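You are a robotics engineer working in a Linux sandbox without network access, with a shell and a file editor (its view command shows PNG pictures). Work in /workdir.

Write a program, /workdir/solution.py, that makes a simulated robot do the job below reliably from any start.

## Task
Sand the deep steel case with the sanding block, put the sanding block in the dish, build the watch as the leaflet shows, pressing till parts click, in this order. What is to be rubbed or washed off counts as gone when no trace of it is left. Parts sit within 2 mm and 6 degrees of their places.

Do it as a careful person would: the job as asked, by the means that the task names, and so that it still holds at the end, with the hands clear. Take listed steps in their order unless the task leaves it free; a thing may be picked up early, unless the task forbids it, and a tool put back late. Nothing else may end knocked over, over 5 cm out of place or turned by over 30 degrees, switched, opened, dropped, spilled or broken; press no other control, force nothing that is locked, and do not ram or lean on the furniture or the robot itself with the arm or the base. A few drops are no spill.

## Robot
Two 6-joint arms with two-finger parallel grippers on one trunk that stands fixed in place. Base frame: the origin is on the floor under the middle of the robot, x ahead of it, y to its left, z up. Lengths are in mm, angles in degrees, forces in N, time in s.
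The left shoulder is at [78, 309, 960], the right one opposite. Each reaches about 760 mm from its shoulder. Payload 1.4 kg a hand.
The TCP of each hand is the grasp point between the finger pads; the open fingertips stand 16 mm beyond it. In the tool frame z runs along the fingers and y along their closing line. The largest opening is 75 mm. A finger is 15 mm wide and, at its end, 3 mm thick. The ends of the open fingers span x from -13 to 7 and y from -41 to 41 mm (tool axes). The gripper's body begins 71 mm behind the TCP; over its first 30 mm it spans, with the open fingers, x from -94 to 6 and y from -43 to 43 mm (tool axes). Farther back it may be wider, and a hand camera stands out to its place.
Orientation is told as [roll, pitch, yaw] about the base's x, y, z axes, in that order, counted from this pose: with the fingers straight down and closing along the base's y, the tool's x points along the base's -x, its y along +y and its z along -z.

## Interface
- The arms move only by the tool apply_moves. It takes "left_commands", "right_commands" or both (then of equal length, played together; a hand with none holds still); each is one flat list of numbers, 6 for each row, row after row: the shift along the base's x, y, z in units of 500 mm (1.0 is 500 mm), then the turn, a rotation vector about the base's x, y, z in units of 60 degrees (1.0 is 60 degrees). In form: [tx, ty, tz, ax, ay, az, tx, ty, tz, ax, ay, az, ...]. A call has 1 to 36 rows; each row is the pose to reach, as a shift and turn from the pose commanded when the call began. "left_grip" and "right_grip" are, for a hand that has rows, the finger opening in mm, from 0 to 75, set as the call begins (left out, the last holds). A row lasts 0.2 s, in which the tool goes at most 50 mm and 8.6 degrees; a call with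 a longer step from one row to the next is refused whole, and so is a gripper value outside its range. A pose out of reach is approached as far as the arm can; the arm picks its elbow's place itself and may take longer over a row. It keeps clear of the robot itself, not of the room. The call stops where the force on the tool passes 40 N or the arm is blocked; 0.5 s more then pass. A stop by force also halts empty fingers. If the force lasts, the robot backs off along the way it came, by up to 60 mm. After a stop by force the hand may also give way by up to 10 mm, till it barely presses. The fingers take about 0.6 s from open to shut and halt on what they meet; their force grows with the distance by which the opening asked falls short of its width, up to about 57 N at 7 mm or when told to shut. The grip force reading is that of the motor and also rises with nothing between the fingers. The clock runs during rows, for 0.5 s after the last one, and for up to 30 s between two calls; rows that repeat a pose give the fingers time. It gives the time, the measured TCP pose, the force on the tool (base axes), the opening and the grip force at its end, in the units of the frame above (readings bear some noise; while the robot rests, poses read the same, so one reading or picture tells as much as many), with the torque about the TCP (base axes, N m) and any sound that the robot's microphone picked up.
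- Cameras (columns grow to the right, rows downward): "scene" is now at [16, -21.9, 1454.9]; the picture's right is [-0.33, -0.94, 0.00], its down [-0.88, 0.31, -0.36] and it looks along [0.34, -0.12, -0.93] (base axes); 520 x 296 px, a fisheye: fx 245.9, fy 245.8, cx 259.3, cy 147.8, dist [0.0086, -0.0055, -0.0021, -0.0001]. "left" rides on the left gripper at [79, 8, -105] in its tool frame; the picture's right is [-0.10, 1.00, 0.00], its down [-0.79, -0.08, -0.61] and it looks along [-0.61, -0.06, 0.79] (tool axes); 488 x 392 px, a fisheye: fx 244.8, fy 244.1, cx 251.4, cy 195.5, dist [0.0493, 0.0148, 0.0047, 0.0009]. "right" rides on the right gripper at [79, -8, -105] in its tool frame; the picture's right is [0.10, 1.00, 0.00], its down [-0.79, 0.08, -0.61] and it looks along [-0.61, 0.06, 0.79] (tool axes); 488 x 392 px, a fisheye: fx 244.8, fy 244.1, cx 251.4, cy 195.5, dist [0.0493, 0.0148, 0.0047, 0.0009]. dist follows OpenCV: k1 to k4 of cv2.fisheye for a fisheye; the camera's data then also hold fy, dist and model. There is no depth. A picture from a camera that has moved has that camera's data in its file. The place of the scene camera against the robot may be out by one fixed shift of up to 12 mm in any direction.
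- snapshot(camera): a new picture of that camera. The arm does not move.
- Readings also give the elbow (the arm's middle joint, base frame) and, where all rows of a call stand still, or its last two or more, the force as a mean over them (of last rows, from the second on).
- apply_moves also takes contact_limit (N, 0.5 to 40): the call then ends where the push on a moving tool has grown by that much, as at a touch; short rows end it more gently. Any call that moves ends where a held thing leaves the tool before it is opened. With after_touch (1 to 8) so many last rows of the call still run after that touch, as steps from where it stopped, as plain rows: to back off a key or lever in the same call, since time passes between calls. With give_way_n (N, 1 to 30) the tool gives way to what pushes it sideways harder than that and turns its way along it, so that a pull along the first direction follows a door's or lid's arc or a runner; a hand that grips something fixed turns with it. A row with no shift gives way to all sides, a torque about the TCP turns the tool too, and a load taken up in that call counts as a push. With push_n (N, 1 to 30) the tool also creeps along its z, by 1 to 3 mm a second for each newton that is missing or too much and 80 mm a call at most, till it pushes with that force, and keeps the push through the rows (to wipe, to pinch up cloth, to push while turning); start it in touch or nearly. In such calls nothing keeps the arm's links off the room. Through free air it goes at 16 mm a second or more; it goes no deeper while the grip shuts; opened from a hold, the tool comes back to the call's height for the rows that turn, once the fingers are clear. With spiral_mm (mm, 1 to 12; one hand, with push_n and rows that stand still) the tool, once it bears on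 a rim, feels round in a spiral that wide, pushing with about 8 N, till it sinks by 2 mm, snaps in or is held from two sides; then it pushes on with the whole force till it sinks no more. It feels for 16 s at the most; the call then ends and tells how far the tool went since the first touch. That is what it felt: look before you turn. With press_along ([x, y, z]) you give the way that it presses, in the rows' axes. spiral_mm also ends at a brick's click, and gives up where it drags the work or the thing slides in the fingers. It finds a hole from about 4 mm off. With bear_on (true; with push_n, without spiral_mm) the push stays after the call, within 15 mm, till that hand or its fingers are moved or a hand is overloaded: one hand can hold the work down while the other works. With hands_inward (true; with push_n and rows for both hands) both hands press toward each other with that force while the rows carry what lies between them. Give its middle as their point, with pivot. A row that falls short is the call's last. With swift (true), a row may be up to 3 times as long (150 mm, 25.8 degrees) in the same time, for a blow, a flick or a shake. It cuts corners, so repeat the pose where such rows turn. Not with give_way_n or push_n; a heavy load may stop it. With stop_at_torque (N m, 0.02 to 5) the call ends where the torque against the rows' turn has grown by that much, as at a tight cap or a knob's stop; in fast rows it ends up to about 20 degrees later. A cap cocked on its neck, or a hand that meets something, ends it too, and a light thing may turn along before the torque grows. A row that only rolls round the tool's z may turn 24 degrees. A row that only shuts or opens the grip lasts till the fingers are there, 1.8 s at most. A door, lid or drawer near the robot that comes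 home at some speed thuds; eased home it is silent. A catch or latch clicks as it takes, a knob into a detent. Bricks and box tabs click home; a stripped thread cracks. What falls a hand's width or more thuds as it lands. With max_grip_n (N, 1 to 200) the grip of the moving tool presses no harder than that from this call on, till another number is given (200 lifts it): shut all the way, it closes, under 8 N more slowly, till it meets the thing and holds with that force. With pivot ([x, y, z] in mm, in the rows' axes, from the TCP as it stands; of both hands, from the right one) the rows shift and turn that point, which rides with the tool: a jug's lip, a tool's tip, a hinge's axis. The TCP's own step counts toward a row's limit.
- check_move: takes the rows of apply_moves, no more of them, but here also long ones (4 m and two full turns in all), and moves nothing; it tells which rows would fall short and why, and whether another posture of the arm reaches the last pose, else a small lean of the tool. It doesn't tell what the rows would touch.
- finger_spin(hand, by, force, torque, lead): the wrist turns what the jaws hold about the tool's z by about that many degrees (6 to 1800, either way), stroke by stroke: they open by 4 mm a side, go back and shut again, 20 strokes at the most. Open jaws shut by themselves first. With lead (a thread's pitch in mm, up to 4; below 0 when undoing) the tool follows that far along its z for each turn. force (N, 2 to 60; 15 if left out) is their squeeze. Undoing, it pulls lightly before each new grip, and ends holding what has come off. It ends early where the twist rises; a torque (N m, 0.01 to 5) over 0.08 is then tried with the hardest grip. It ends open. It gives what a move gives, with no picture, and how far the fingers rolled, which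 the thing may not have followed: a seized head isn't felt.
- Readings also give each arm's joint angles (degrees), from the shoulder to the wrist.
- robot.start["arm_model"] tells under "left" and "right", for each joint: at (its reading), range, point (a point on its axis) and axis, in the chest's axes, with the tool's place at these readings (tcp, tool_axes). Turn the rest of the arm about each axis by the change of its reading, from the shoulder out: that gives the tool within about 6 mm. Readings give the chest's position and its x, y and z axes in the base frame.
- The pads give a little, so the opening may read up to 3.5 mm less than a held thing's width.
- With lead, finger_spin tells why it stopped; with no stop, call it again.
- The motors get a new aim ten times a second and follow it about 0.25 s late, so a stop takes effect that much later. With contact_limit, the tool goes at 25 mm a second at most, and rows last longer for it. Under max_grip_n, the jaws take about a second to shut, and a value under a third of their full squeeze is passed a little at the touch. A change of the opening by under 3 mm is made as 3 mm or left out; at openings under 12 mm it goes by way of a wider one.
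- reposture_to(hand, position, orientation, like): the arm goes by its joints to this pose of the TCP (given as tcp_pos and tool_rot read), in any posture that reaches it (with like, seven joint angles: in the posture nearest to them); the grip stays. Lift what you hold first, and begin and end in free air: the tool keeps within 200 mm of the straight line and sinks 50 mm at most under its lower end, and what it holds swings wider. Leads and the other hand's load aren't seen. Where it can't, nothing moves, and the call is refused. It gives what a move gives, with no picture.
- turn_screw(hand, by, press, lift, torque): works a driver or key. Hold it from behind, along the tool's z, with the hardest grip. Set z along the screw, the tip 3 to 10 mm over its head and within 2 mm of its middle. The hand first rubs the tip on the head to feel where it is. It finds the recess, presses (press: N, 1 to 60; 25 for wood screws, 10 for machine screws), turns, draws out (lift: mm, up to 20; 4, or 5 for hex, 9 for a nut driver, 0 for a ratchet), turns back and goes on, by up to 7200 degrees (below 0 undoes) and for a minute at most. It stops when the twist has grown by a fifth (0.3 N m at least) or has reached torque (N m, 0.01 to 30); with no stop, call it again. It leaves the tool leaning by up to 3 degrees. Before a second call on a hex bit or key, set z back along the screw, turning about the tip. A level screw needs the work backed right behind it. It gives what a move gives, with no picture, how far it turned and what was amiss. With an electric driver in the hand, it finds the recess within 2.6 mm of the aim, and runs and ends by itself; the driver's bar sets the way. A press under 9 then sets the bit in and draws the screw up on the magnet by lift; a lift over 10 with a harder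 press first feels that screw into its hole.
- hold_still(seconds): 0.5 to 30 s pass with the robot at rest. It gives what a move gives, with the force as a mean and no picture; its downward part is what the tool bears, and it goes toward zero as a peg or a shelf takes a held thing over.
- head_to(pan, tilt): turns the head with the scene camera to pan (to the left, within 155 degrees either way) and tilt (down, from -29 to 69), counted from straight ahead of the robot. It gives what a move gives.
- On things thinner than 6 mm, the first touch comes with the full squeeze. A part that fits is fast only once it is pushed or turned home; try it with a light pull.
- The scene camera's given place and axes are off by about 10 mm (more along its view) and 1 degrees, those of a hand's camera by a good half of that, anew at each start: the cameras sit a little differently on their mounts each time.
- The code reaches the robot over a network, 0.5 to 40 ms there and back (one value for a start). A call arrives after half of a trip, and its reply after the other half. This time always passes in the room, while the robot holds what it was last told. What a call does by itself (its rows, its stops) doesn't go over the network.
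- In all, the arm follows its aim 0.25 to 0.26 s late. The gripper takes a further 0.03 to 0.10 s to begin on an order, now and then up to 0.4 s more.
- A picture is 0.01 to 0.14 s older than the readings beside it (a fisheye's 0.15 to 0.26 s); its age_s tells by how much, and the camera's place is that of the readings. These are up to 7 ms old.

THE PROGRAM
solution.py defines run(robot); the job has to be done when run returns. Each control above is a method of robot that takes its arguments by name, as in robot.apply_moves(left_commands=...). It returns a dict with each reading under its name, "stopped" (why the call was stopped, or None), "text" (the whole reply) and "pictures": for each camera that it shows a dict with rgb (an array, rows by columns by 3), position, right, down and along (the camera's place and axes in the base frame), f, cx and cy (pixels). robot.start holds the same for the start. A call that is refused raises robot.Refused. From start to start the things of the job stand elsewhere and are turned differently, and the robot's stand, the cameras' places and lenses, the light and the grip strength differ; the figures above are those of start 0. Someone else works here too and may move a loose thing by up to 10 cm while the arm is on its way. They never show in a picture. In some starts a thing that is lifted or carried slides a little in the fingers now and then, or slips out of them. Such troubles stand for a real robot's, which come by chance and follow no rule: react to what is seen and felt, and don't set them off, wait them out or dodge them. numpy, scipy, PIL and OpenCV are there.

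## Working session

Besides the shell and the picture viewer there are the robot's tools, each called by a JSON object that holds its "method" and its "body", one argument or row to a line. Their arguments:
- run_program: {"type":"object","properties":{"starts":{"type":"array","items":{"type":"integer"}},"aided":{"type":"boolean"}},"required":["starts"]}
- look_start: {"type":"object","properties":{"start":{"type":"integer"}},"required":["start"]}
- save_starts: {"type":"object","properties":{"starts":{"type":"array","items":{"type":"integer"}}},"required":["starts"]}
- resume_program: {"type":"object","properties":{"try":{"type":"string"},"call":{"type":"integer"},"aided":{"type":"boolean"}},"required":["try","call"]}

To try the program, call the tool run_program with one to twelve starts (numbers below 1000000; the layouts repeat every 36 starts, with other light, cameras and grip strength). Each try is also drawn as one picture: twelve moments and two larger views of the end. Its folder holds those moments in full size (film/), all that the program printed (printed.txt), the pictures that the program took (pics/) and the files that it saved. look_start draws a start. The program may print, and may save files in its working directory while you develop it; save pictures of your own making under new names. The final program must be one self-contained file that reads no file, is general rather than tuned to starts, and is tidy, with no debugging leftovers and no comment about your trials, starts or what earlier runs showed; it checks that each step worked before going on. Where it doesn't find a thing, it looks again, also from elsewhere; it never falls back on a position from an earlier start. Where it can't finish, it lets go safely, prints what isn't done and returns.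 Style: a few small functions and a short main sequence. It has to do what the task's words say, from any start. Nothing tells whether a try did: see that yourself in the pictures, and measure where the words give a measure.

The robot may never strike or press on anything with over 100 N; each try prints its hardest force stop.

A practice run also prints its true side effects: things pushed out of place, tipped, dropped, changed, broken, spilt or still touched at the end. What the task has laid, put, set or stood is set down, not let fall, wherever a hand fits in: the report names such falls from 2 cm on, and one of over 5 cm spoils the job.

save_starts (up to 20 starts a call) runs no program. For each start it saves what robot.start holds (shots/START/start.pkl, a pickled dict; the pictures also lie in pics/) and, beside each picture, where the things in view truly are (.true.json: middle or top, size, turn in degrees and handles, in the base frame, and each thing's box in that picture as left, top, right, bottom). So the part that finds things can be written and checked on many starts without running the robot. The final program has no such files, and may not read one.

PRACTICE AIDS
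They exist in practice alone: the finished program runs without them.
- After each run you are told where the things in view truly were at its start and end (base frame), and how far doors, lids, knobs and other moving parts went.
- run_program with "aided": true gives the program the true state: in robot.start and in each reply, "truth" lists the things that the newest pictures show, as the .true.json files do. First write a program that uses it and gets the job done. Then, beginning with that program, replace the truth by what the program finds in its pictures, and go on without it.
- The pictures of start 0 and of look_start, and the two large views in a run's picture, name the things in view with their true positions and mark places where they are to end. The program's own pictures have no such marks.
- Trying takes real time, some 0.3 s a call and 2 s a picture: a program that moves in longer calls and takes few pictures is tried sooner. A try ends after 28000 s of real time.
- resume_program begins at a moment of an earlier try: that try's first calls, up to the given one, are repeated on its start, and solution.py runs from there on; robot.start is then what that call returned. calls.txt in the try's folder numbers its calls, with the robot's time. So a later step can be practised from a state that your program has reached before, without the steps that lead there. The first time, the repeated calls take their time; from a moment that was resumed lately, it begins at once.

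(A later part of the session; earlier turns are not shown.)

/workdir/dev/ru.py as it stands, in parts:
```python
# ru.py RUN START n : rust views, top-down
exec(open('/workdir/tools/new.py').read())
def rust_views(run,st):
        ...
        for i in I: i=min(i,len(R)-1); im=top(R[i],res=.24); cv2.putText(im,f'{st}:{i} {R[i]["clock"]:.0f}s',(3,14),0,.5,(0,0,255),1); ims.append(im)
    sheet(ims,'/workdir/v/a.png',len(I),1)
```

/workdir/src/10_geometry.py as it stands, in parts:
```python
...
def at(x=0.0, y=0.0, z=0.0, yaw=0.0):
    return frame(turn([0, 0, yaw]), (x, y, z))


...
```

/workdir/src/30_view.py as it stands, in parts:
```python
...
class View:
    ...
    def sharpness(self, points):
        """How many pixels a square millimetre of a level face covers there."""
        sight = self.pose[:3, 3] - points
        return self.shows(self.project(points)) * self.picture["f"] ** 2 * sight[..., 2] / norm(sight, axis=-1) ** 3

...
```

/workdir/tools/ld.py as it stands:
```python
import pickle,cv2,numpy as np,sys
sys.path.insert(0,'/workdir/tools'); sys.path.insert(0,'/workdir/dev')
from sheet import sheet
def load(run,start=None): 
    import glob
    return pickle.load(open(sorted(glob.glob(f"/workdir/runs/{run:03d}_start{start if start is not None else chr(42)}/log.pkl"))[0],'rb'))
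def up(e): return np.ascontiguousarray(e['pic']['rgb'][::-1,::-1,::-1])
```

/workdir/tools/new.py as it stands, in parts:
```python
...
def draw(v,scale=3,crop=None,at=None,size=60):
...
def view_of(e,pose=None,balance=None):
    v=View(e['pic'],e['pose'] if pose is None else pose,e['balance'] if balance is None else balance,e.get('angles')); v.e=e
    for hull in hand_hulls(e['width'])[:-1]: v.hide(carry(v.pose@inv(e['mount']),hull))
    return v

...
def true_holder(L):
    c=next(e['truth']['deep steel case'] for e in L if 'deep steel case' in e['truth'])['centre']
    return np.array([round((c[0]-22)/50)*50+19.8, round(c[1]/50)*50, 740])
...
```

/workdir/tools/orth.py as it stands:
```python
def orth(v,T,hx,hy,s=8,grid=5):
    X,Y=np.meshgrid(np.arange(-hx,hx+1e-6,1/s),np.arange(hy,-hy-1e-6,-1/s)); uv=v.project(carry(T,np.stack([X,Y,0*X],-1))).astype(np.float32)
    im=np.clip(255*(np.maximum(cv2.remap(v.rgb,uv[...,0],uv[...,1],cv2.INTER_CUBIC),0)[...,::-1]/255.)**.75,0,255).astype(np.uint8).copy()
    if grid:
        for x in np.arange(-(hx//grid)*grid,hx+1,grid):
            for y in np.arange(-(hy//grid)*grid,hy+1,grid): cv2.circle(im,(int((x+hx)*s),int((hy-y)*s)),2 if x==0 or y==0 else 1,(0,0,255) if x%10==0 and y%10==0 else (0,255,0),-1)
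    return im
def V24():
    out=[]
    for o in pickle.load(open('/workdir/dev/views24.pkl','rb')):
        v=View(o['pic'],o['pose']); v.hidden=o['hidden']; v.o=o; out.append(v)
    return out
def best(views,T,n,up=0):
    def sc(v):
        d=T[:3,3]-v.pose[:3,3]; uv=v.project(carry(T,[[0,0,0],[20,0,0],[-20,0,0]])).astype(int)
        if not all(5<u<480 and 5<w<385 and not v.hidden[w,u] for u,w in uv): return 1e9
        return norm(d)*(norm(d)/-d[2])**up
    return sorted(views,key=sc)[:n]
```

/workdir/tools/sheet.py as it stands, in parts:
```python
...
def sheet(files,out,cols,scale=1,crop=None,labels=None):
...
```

```bash
cd /workdir && cat src/30_view.py; cat tools/new.py
```

```text
# ------------------------------------------------------------------ pictures

TABLE_COLOUR = np.array([130.0, 152.0, 182.0])  # pictures are balanced so that the table looks like this
# Each material's log(red / green), log(blue / green) and log(green), and how much these vary
MATERIALS = {"table": ((-.13, .16, 5.0), (.04, .05, .35)), "yellow": ((.02, -.7, 5.3), (.08, .2, .4)),
             "dark": ((-.03, .05, 4.4), (.04, .07, .3)), "wood": ((.14, -.19, 4.85), (.045, .055, .6)),
             "leather": ((.165, -.03, 4.3), (.05, .045, .35)), "white": ((-.03, .03, 5.45), (.04, .05, .2)),
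             "blue": ((-.3, .45, 4.4), (.11, .13, .35)), "grey": ((.02, -.07, 5.0), (.04, .05, .15))}


def colour_balance(view):
    """The gain that gives the table, the bluest of the large things in view, its colour."""
    colours = view.picture["rgb"][view.hidden == 0] + 1.0
    colours = colours[colours.sum(1) > 200]
    blueness = (colours[:, 2] - colours[:, 0]) / colours.sum(1)
    return TABLE_COLOUR / np.median(colours[blueness > np.percentile(blueness, 85)], 0)


def camera_pose(picture):
    left, _, right = np.linalg.svd(np.array([picture["right"], picture["down"], picture["along"]]).T)
    return frame(left @ right, picture["position"])


class Fit(NamedTuple):
    quality: float  # the share of the thing's edges that show at this pose
    pose: np.ndarray
    certainty: np.ndarray = None  # the inverse of the pose's covariance


def best_of(fits):
    return max(fits, key=lambda fit: fit.quality, default=Fit(0.0, None))


class View:
    """A fisheye picture with the camera's pose in the room."""

    def __init__(self, picture, pose, balance=1.0, angles=None):
        self.picture, self.pose, self.balance, self.angles = picture, pose, balance, angles
        self.things = []  # those that were seen in it
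        self.hidden = (cv2.blur(picture["rgb"].max(2), (5, 5)) < 4).astype(np.uint8)
        self.hidden = cv2.dilate(self.hidden, np.ones((9, 9)))

    @cached_property
    def rgb(self):
        return (self.picture["rgb"] * self.balance).astype(np.float32)

    @cached_property
    def materials(self):
        """For each material, how likely each pixel is of it."""
        red, green, blue = np.log(cv2.GaussianBlur(self.rgb, (0, 0), .6) + 8).transpose(2, 0, 1)
        colour = np.dstack([red - green, blue - green, green])
        likeness = np.array([(1 + (((colour - mean) / spread) ** 2).sum(2) / 4) ** -3
                             for mean, spread in MATERIALS.values()], np.float32)
        return dict(zip(MATERIALS, likeness / (likeness.sum(0) + .004)))

    def project(self, points):
        lens, local = self.picture, carry(inv(self.pose), points)
        radius = np.hypot(local[..., 0], local[..., 1]) + 1e-12
        angle = np.arctan2(radius, local[..., 2])
        scale = angle * np.polyval([*lens["dist"][::-1], 1], angle ** 2) / radius
        return local[..., :2] * scale[..., None] * [lens["f"], lens["fy"]] + [lens["cx"], lens["cy"]]

    def hide(self, corners):
        hull = cv2.convexHull(np.round(self.project(corners)).astype(np.int32))
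        cv2.fillConvexPoly(self.hidden, hull, 1)
        cv2.polylines(self.hidden, [hull], True, 1, 4)

    def shows(self, pixels):
        column, row = np.moveaxis(np.round(pixels).astype(int), -1, 0)
        rows, columns = self.hidden.shape
        inside = (column > 3) & (column < columns - 4) & (row > 3) & (row < rows - 4)
        return inside & (self.hidden[row * inside, column * inside] == 0)

    def sharpness(self, points):
        """How many pixels a square millimetre of a level face covers there."""
        sight = self.pose[:3, 3] - points
        return self.shows(self.project(points)) * self.picture["f"] ** 2 * sight[..., 2] / norm(sight, axis=-1) ** 3

    def sample(self, pixels, image=None):
        return cv2.remap(self.rgb if image is None else image, pixels.astype(np.float32), None, cv2.INTER_CUBIC,
                         borderMode=cv2.BORDER_REPLICATE)

    def visible_edges(self, thing, pose, others):
        """The thing's edge samples that the camera can see, and how many it could see at best."""
        eye = carry(inv(pose), self.pose[:3, 3])
        sight = thing.edges[:, :3] - eye
        edges = thing.edges[(thing.edges[:, 6:9] * sight).sum(1) * (thing.edges[:, 9:12] * sight).sum(1) < 0]
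        for solid in thing.solids:
            edges = edges[~solid.hides(edges[:, :3], eye, -.4)]
        possible = len(edges)
        edges = edges[self.shows(self.project(carry(pose, edges[:, :3])))]
        for other in others:
            back = inv(other.pose)
            for solid in other.solids:
                edges = edges[~solid.hides(carry(back @ pose, edges[:, :3]), carry(back, self.pose[:3, 3]), -.3)]
        return edges, possible

    def contrasts(self, edges, pose, reach):
        """Each edge sample's pixel and normal, and how strongly the edge shows at steps along that normal."""
        points = carry(pose, edges[:, :3])
        pixels = self.project(points)
        along, out = (self.project(points + .1 * edges[:, k:k + 3] @ pose[:3, :3].T) - pixels for k in (3, 12))
        along /= norm(along, axis=1)[:, None] + 1e-12
        normal = along[:, ::-1] * [1, -1]
        normal *= np.sign((out * normal).sum(1))[:, None]
        steps = np.arange(-reach - 2.5, reach + 2.6, .5)
        line = pixels[:, None] + steps[:, None] * normal[:, None]
        profile = np.mean([self.sample(line + side * along[:, None]) for side in (-1.3, 0, 1.3)], 0)
        colour, blur = edges[:, None, 15:], 1.0
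        if colour.max() > 2:
            hue, light = colour - colour.mean(2, keepdims=True), profile.mean(2, keepdims=True)
            hue = hue - profile + light
            colour, blur = 2 * hue / (norm(hue, axis=2, keepdims=True) + 10) + np.interp(light, [55, 100], [.8, 0]), 2.0
        change = -2 * gaussian_filter1d(profile, blur, axis=1, order=1, mode="nearest")
        return pixels, normal, steps, np.where(colour.any(2), (change * colour).sum(2), norm(change, axis=2) / 1.7)

    def trace(self, edges, pose, reach):
        """Looks for each edge sample within so many pixels: gives its place, normal and strength."""
        pixels, normal, steps, score = self.contrasts(edges, pose, reach)
        peaks = np.maximum(score, 0) * (score >= np.roll(score, 1, 1)) * (score > np.roll(score, -1, 1))
        best = 4 + np.argmax((np.sqrt(peaks) * np.exp(-.5 * (steps / reach) ** 2))[:, 4:-4], 1)
        rows = np.arange(len(best))
        before, peak, after = (score[rows, best + k] for k in (-1, 0, 1))
        fine = np.clip(.5 * (before - after) / np.minimum(before - 2 * peak + after, -1e-6), -1, 1)
        return pixels + (steps[best] + .5 * fine)[:, None] * normal, normal, peaks[rows, best]

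    def vote(self, thing, guess, others):
        """Shifts and turns a guess in its own plane to where most edges show."""
        edges, _ = self.visible_edges(thing, guess, others)
        if len(edges) < 6:
            return guess
        pixels, normal, steps, score = self.contrasts(edges, guess, 2 * thing.span[0] + 2)
        centred = guess @ at(*thing.centre)
        rates = [((self.project(carry(centred @ at(*unit), edges[:, :3] - thing.centre)) - pixels) * normal).sum(1)
                 for unit in np.eye(4)[[0, 1, 3]]]
        moves = np.stack(np.meshgrid(*(np.arange(-most, most + .1, .5) for most in thing.span)), -1).reshape(-1, 3)
        index = np.clip(2 * (moves @ rates - steps[0]) + .5, 0, len(steps) - 1).astype(int)
        support = np.tanh(score.clip(0) / 8)[np.arange(len(edges)), index].sum(1)
        x, y, yaw = moves[np.argmax(support * (1 - .06 * ((moves / np.maximum(thing.span, 1)) ** 2).sum(1)))]
        return centred @ at(x, y, 0, yaw) @ at(*-thing.centre)

    def fit(self, thing, guess, spread, reaches=(5, 3, 2, 2), others=()):
        """Fits the thing's edges; spread is the doubt of the guess (shifts, then turns, in its axes)."""
        state, doubt = np.zeros(6), np.array(spread, float) ** -2

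        def pose(values):
            return guess @ frame(turn(values[3:]), values[:3])

        def misses(values):
            return ((self.project(carry(pose(values), edges[:, :3])) - pixels) * normal).sum(1)

        for reach in reaches:
            edges, possible = self.visible_edges(thing, pose(state), others)
            if len(edges) < 6:
                return Fit(0.0, guess, np.diag(doubt))
            pixels, normal, strength = self.trace(edges, pose(state), reach)
            for _ in range(4):
                miss = misses(state)
                slope = np.array([misses(state + 1e-3 * unit) - miss for unit in np.eye(6)]) * 1e3
                weight = np.clip(strength / 8, 0, 1) ** 2 / (1 + (4 * miss / reach) ** 2) ** 2 * 4 / reach ** 2
                certainty = slope * weight @ slope.T + np.diag(doubt)
                state -= np.linalg.solve(certainty, slope @ (weight * miss) + doubt * state)
        found = (abs(misses(state)) < .8) & (strength > 3)
        return Fit(found.sum() / max(len(found), .35 * possible), pose(state), certainty)

import sys,glob; sys.path.insert(0,'/workdir/tools')
from ld import *
for _f in sorted(glob.glob('/workdir/src/*.py')): exec(compile(open(_f).read(),_f,'exec'))
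np.set_printoptions(linewidth=200,suppress=True)
def r1(x): return np.round(x,1)
def r2(x): return np.round(x,2)
exec(open('/workdir/tools/orth.py').read())
def table_gain(rgb):
    c=rgb[:200].reshape(-1,3).astype(float); c=c[c.sum(1)>150]; b=(c[:,2]-c[:,0])/c.sum(1); return TABLE_COLOUR/np.median(c[b>np.percentile(b,75)],0)
def V24():
    out=[]; G={}
    O=pickle.load(open('/workdir/dev/views24.pkl','rb'))
    for o in O: G.setdefault((o['start'],o['side']),[]).append(table_gain(o['pic']['rgb']))
    for o in O:
        v=View(o['pic'],o['pose'],np.median(G[o['start'],o['side']],0)); v.hidden|=o['hidden']; v.o=o; out.append(v)
    return out
def mark(v,thing,pose,others=(),reach=2):
    e,_=v.visible_edges(thing,pose,others)
    if len(e)==0: return
    p,n,s=v.trace(e,pose,reach); q=v.project(carry(pose,e[:,:3])); v.marks=getattr(v,'marks',[])+[(q,(abs(((q-p)*n).sum(1))<.8)&(s>3))]
def draw(v,scale=3,crop=None,at=None,size=60):
    im=cv2.resize(np.clip(255*(v.rgb[...,::-1]/255.)**.75,0,255).astype(np.uint8),None,fx=scale,fy=scale,interpolation=cv2.INTER_CUBIC)
    for q,good in getattr(v,'marks',[]):
        for a,g in zip(q,good): cv2.circle(im,tuple(np.round((a+.5)*scale-.5).astype(int)),1 if scale>2.4 else 0,(0,255,0) if g else (0,0,255),-1)
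    if at is not None:
        c=v.project(at[:3,3]); im=cv2.getRectSubPix(im,(int(2*size*scale),int(1.6*size*scale)),tuple(float(a) for a in np.round((c+.5)*scale-.5)))
    im=im[::-1,::-1]
    if crop: im=im[int(crop[1]*scale):int(crop[3]*scale),int(crop[0]*scale):int(crop[2]*scale)]
    return im.copy()
def tune(views,build,p0,sig={},free=None,rounds=(3,2,2),dflt=1.5):
    """fit shape parameters; each view has .T (thing pose), optional .others; free = per-view spread of the pose"""
    keys=list(p0); x0=np.array([p0[k] for k in keys],float); x=x0.copy(); S=np.array([sig.get(k,dflt) for k in keys]); D=lambda x:dict(zip(keys,x))
    for v in views: v.d=np.zeros(6)
    P=lambda v,d:v.T@frame(turn(d[3:]),d[:3]); F=np.array(free if free else [1e-3]*6,float)**-2
    for reach in rounds:
        t=build(D(x)); ts=[build(D(x+1e-4*e)) for e in np.eye(len(x))]; dP=np.array([(u.edges[:,:3]-t.edges[:,:3])/1e-4 for u in ts])
        t.edges=np.c_[t.edges]; index={tuple(r):i for i,r in enumerate(t.edges)}; xb=x.copy(); obs=[]
        for v in views:
            e,_=v.visible_edges(t,P(v,v.d),getattr(v,'others',()))
            obs.append((np.array([index[tuple(r)] for r in e]),*v.trace(e,P(v,v.d),reach)) if len(e)>5 else None)
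        for it in range(4):
            H=np.diag(S**-2.); g=(x-x0)/S**2; back=[]; R=[]; W=[]
            for v,o in zip(views,obs):
                if o is None: back.append(None); continue
                idx,uv,n,st=o; X=t.edges[idx,:3]+np.tensordot(x-xb,dP[:,idx],1); res=lambda X,d:((v.project(carry(P(v,d),X))-uv)*n).sum(1); r=res(X,v.d)
                Jp=np.array([(res(X+.01*d[idx],v.d)-r)/.01 for d in dP]).T; Jc=np.array([(res(X,v.d+1e-3*e)-r)/1e-3 for e in np.eye(6)]).T
                w=np.clip(st/8,0,1)**2/(1+(4*r/reach)**2)**2*4/reach**2
                A=Jc.T@(w[:,None]*Jc)+np.diag(F); B=Jc.T@(w[:,None]*Jp); a=Jc.T@(w*r)+F*v.d; Ai=inv(A)
                H+=Jp.T@(w[:,None]*Jp)-B.T@Ai@B; g+=Jp.T@(w*r)-B.T@Ai@a; back.append((Ai,B,a)); R+=list(abs(r)); W+=list((abs(r)<.8)&(st>3))
            dx=-np.linalg.solve(H,g); x+=dx
            for v,b in zip(views,back):
                if b: v.d=v.d-b[0]@(b[2]+b[1]@dx)
    print(t.name,len(views),'med',r2(np.median(R)),'q',r2(np.mean(W)),' '.join(f'{k}={a:.2f}({b:.2f})' for k,a,b in zip(keys,x,np.sqrt(np.diag(inv(H))))))
    t=build(D(x))
    for v in views: v.marks=[]; v.fitted=P(v,v.d); mark(v,t,v.fitted,getattr(v,'others',()))
    return D(x)
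NAMES={'holder':'deep steel case','case':'deep steel case','parts board':'watch parts board','dial':'dial movement','glass':'domed watch glass','bezel':'fluted bezel'}
def true_pose(name,T):
    t=T.get(NAMES.get(name,name))
    if t is None or 'centre' not in t: return None
    x,y,z=t['centre']; yaw=t.get('yaw',0); foot=t['foot_top_z'][0]
    if name=='holder': return at(x-2.2,y,740,0)
    if name=='case': return at(x,y,761.7,yaw+90)@at(-2.2)
    if name=='tail strap': return at(x,y,z-1.8,yaw)@at(-56.7)
    if name=='buckle strap': return at(x,y,z-2,yaw+180)@at(-42.7)
    if name=='dial': return at(x,y,foot,yaw+90)
    return at(x,y,foot,yaw)
def merged(L):
    T={}
    for e in L: T.update(e['truth'])
    return T
def view_of(e,pose=None,balance=None):
    v=View(e['pic'],e['pose'] if pose is None else pose,e['balance'] if balance is None else balance,e.get('angles')); v.e=e
    for hull in hand_hulls(e['width'])[:-1]: v.hide(carry(v.pose@inv(e['mount']),hull))
    return v

_START0=pickle.load(open('/workdir/shots/0/start.pkl','rb'))
def fake_arm(side,mount):
    f=Arm.find_mount; Arm.find_mount=lambda s,p:mount
    a=Arm(type('R',(),{'start':_START0}),side); Arm.find_mount=f; return a

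def all_things():
    T=[make_holder(),make_case(),*make_trays(),make_block(),*make_round_parts(),*make_straps()]
    return {t.name:t for t in T}
THINGS=all_things()
def last_fit(e,name,best=True):
    F=[f for f in e['fits'] if f[0]==name]; f=max(F,key=lambda f:f[3]) if best else F[-1]; return f
def shot(run,start,i,name,scale=4,size=55,marks=True,pose=None,_C={}):
    if (run,start) not in _C: _C[run,start]=load(run,start)
    e=_C[run,start][i]; f=last_fit(e,name) if pose is None else (name,pose,pose,0,e['pose']); v=view_of(e,f[4])
    if marks:
        oth=[]
        for n,p in e['things'].items():
            if p is not None and n!=name: t=all_things()[n]; t.pose=p; oth.append(t)
        mark(v,THINGS[name],f[2],oth)
    im=draw(v,scale,at=f[2]@at(*THINGS[name].corners.mean(0)),size=size); cv2.putText(im,f'{start}#{i} q{f[3]:.2f}',(3,14),0,.5,(0,0,255),1); return im

def fake_bench(holder):
    A=Arm; globals()['Arm']=lambda r,s:type('A',(),{'load':None,'side':s})()
    b=Bench(None); globals()['Arm']=A
    b.holder.pose=holder; b.case.pose=holder@at(z=CASE_FOOT); return b
MID = {'glass': 2.6, 'movement ring': 2.25, 'dial': 3.6, 'bezel': 3.5, 'sanding block': 11, 'dish': 7.2, 'parts board': 9.5, 'strap rest': 8.5}
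def true_holder(L):
    c=next(e['truth']['deep steel case'] for e in L if 'deep steel case' in e['truth'])['centre']
    return np.array([round((c[0]-22)/50)*50+19.8, round(c[1]/50)*50, 740])
def err(name,pose,truth,H,H0):
    t=truth.get(NAMES.get(name,name))
    if t is None or 'centre' not in t or pose is None: return None
    mid=carry(pose,{'tail strap':(56.7,0,1.8),'buckle strap':(42.7,0,2),'case':(2.2,0,5.9)}.get(name,(0,0,MID.get(name,0))))
    dy=wrap(yaw_of(pose)-t.get('yaw',0)-{'dial':90,'case':90,'buckle strap':180}.get(name,0))
    if name not in ('dial','tail strap','buckle strap'): dy=(dy+90)%180-90
    if name in ('glass','bezel','movement ring'): dy=0
    return np.r_[mid-H[:3,3]-(t['centre']-H0),dy]
```

```bash
cd /workdir && cat > dev/g1.py <<'E'
exec(open('/workdir/tools/new.py').read())
L=load(41,260); ims=[]; H0=true_holder(L); G=L[74]['things']['glass']
G=at(*(L[74]['things']['holder'][:3,3]+(-133,65.5,0)))
for i,e in enumerate(L):
    if i<73: continue
    v=view_of(e); s=v.sharpness(G[None,:3,3])[0]
    if s>.8 and len(ims)<12:
        im=draw(v,3,at=G@at(z=2),size=55); cv2.putText(im,f'#{i} {e["side"][0]} {s:.1f}',(3,14),0,.5,(0,0,255),1); ims.append(im)
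sheet(ims,'/workdir/v/a.png',4,1)
E
python3 dev/g1.py
```

```text
(no output)
```

View /workdir/v/a.png

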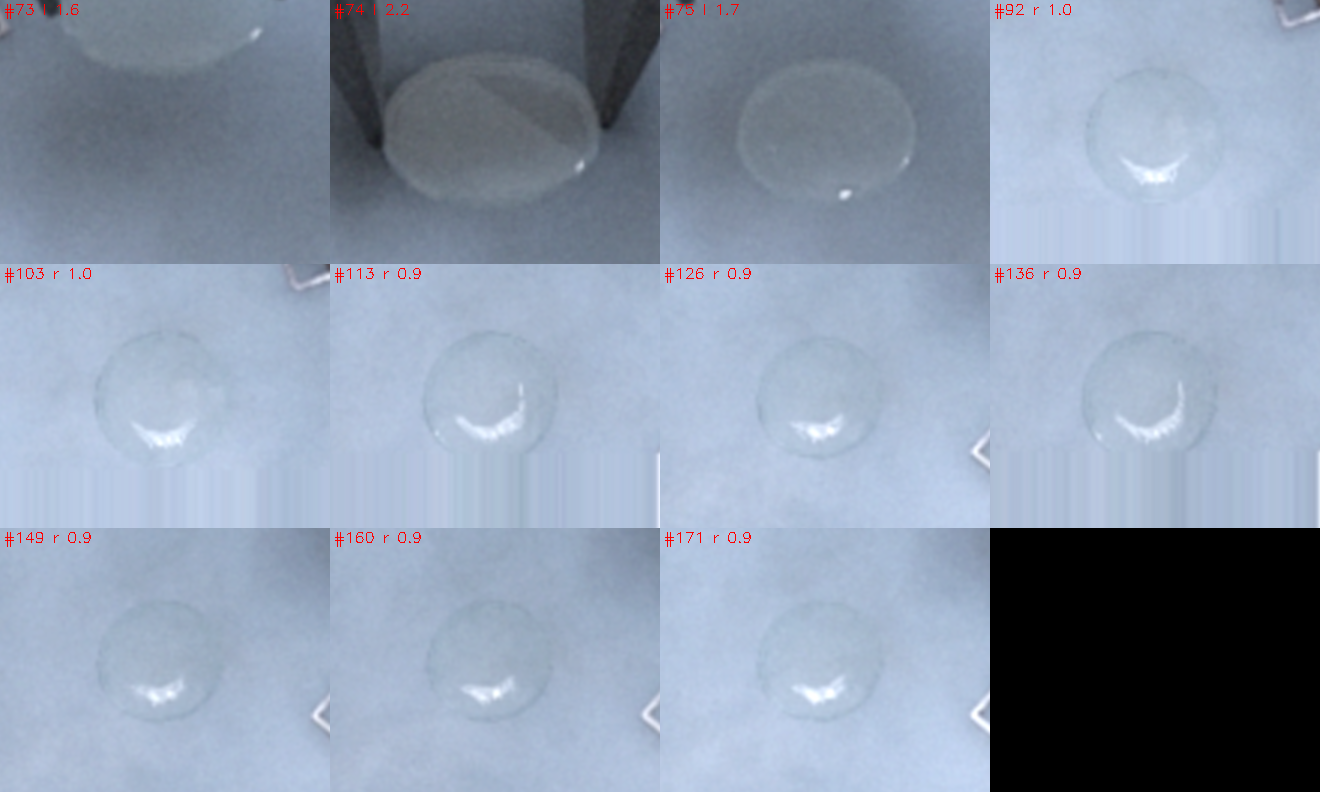

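```bash
cd /workdir && ls && wc -l src/*.py
```

```text
__pycache__
dev
ev
lg
mk.sh
pics
rs
runs
shots
solution.py
src
st
start0
tools
v
   94 src/10_geometry.py
  107 src/20_shapes.py
  100 src/25_things.py
  166 src/30_view.py
  119 src/35_search.py
  250 src/40_arm.py
  166 src/50_bench.py
  103 src/60_plan.py
  204 src/70_handle.py
  228 src/80_job.py
 1537 total
```

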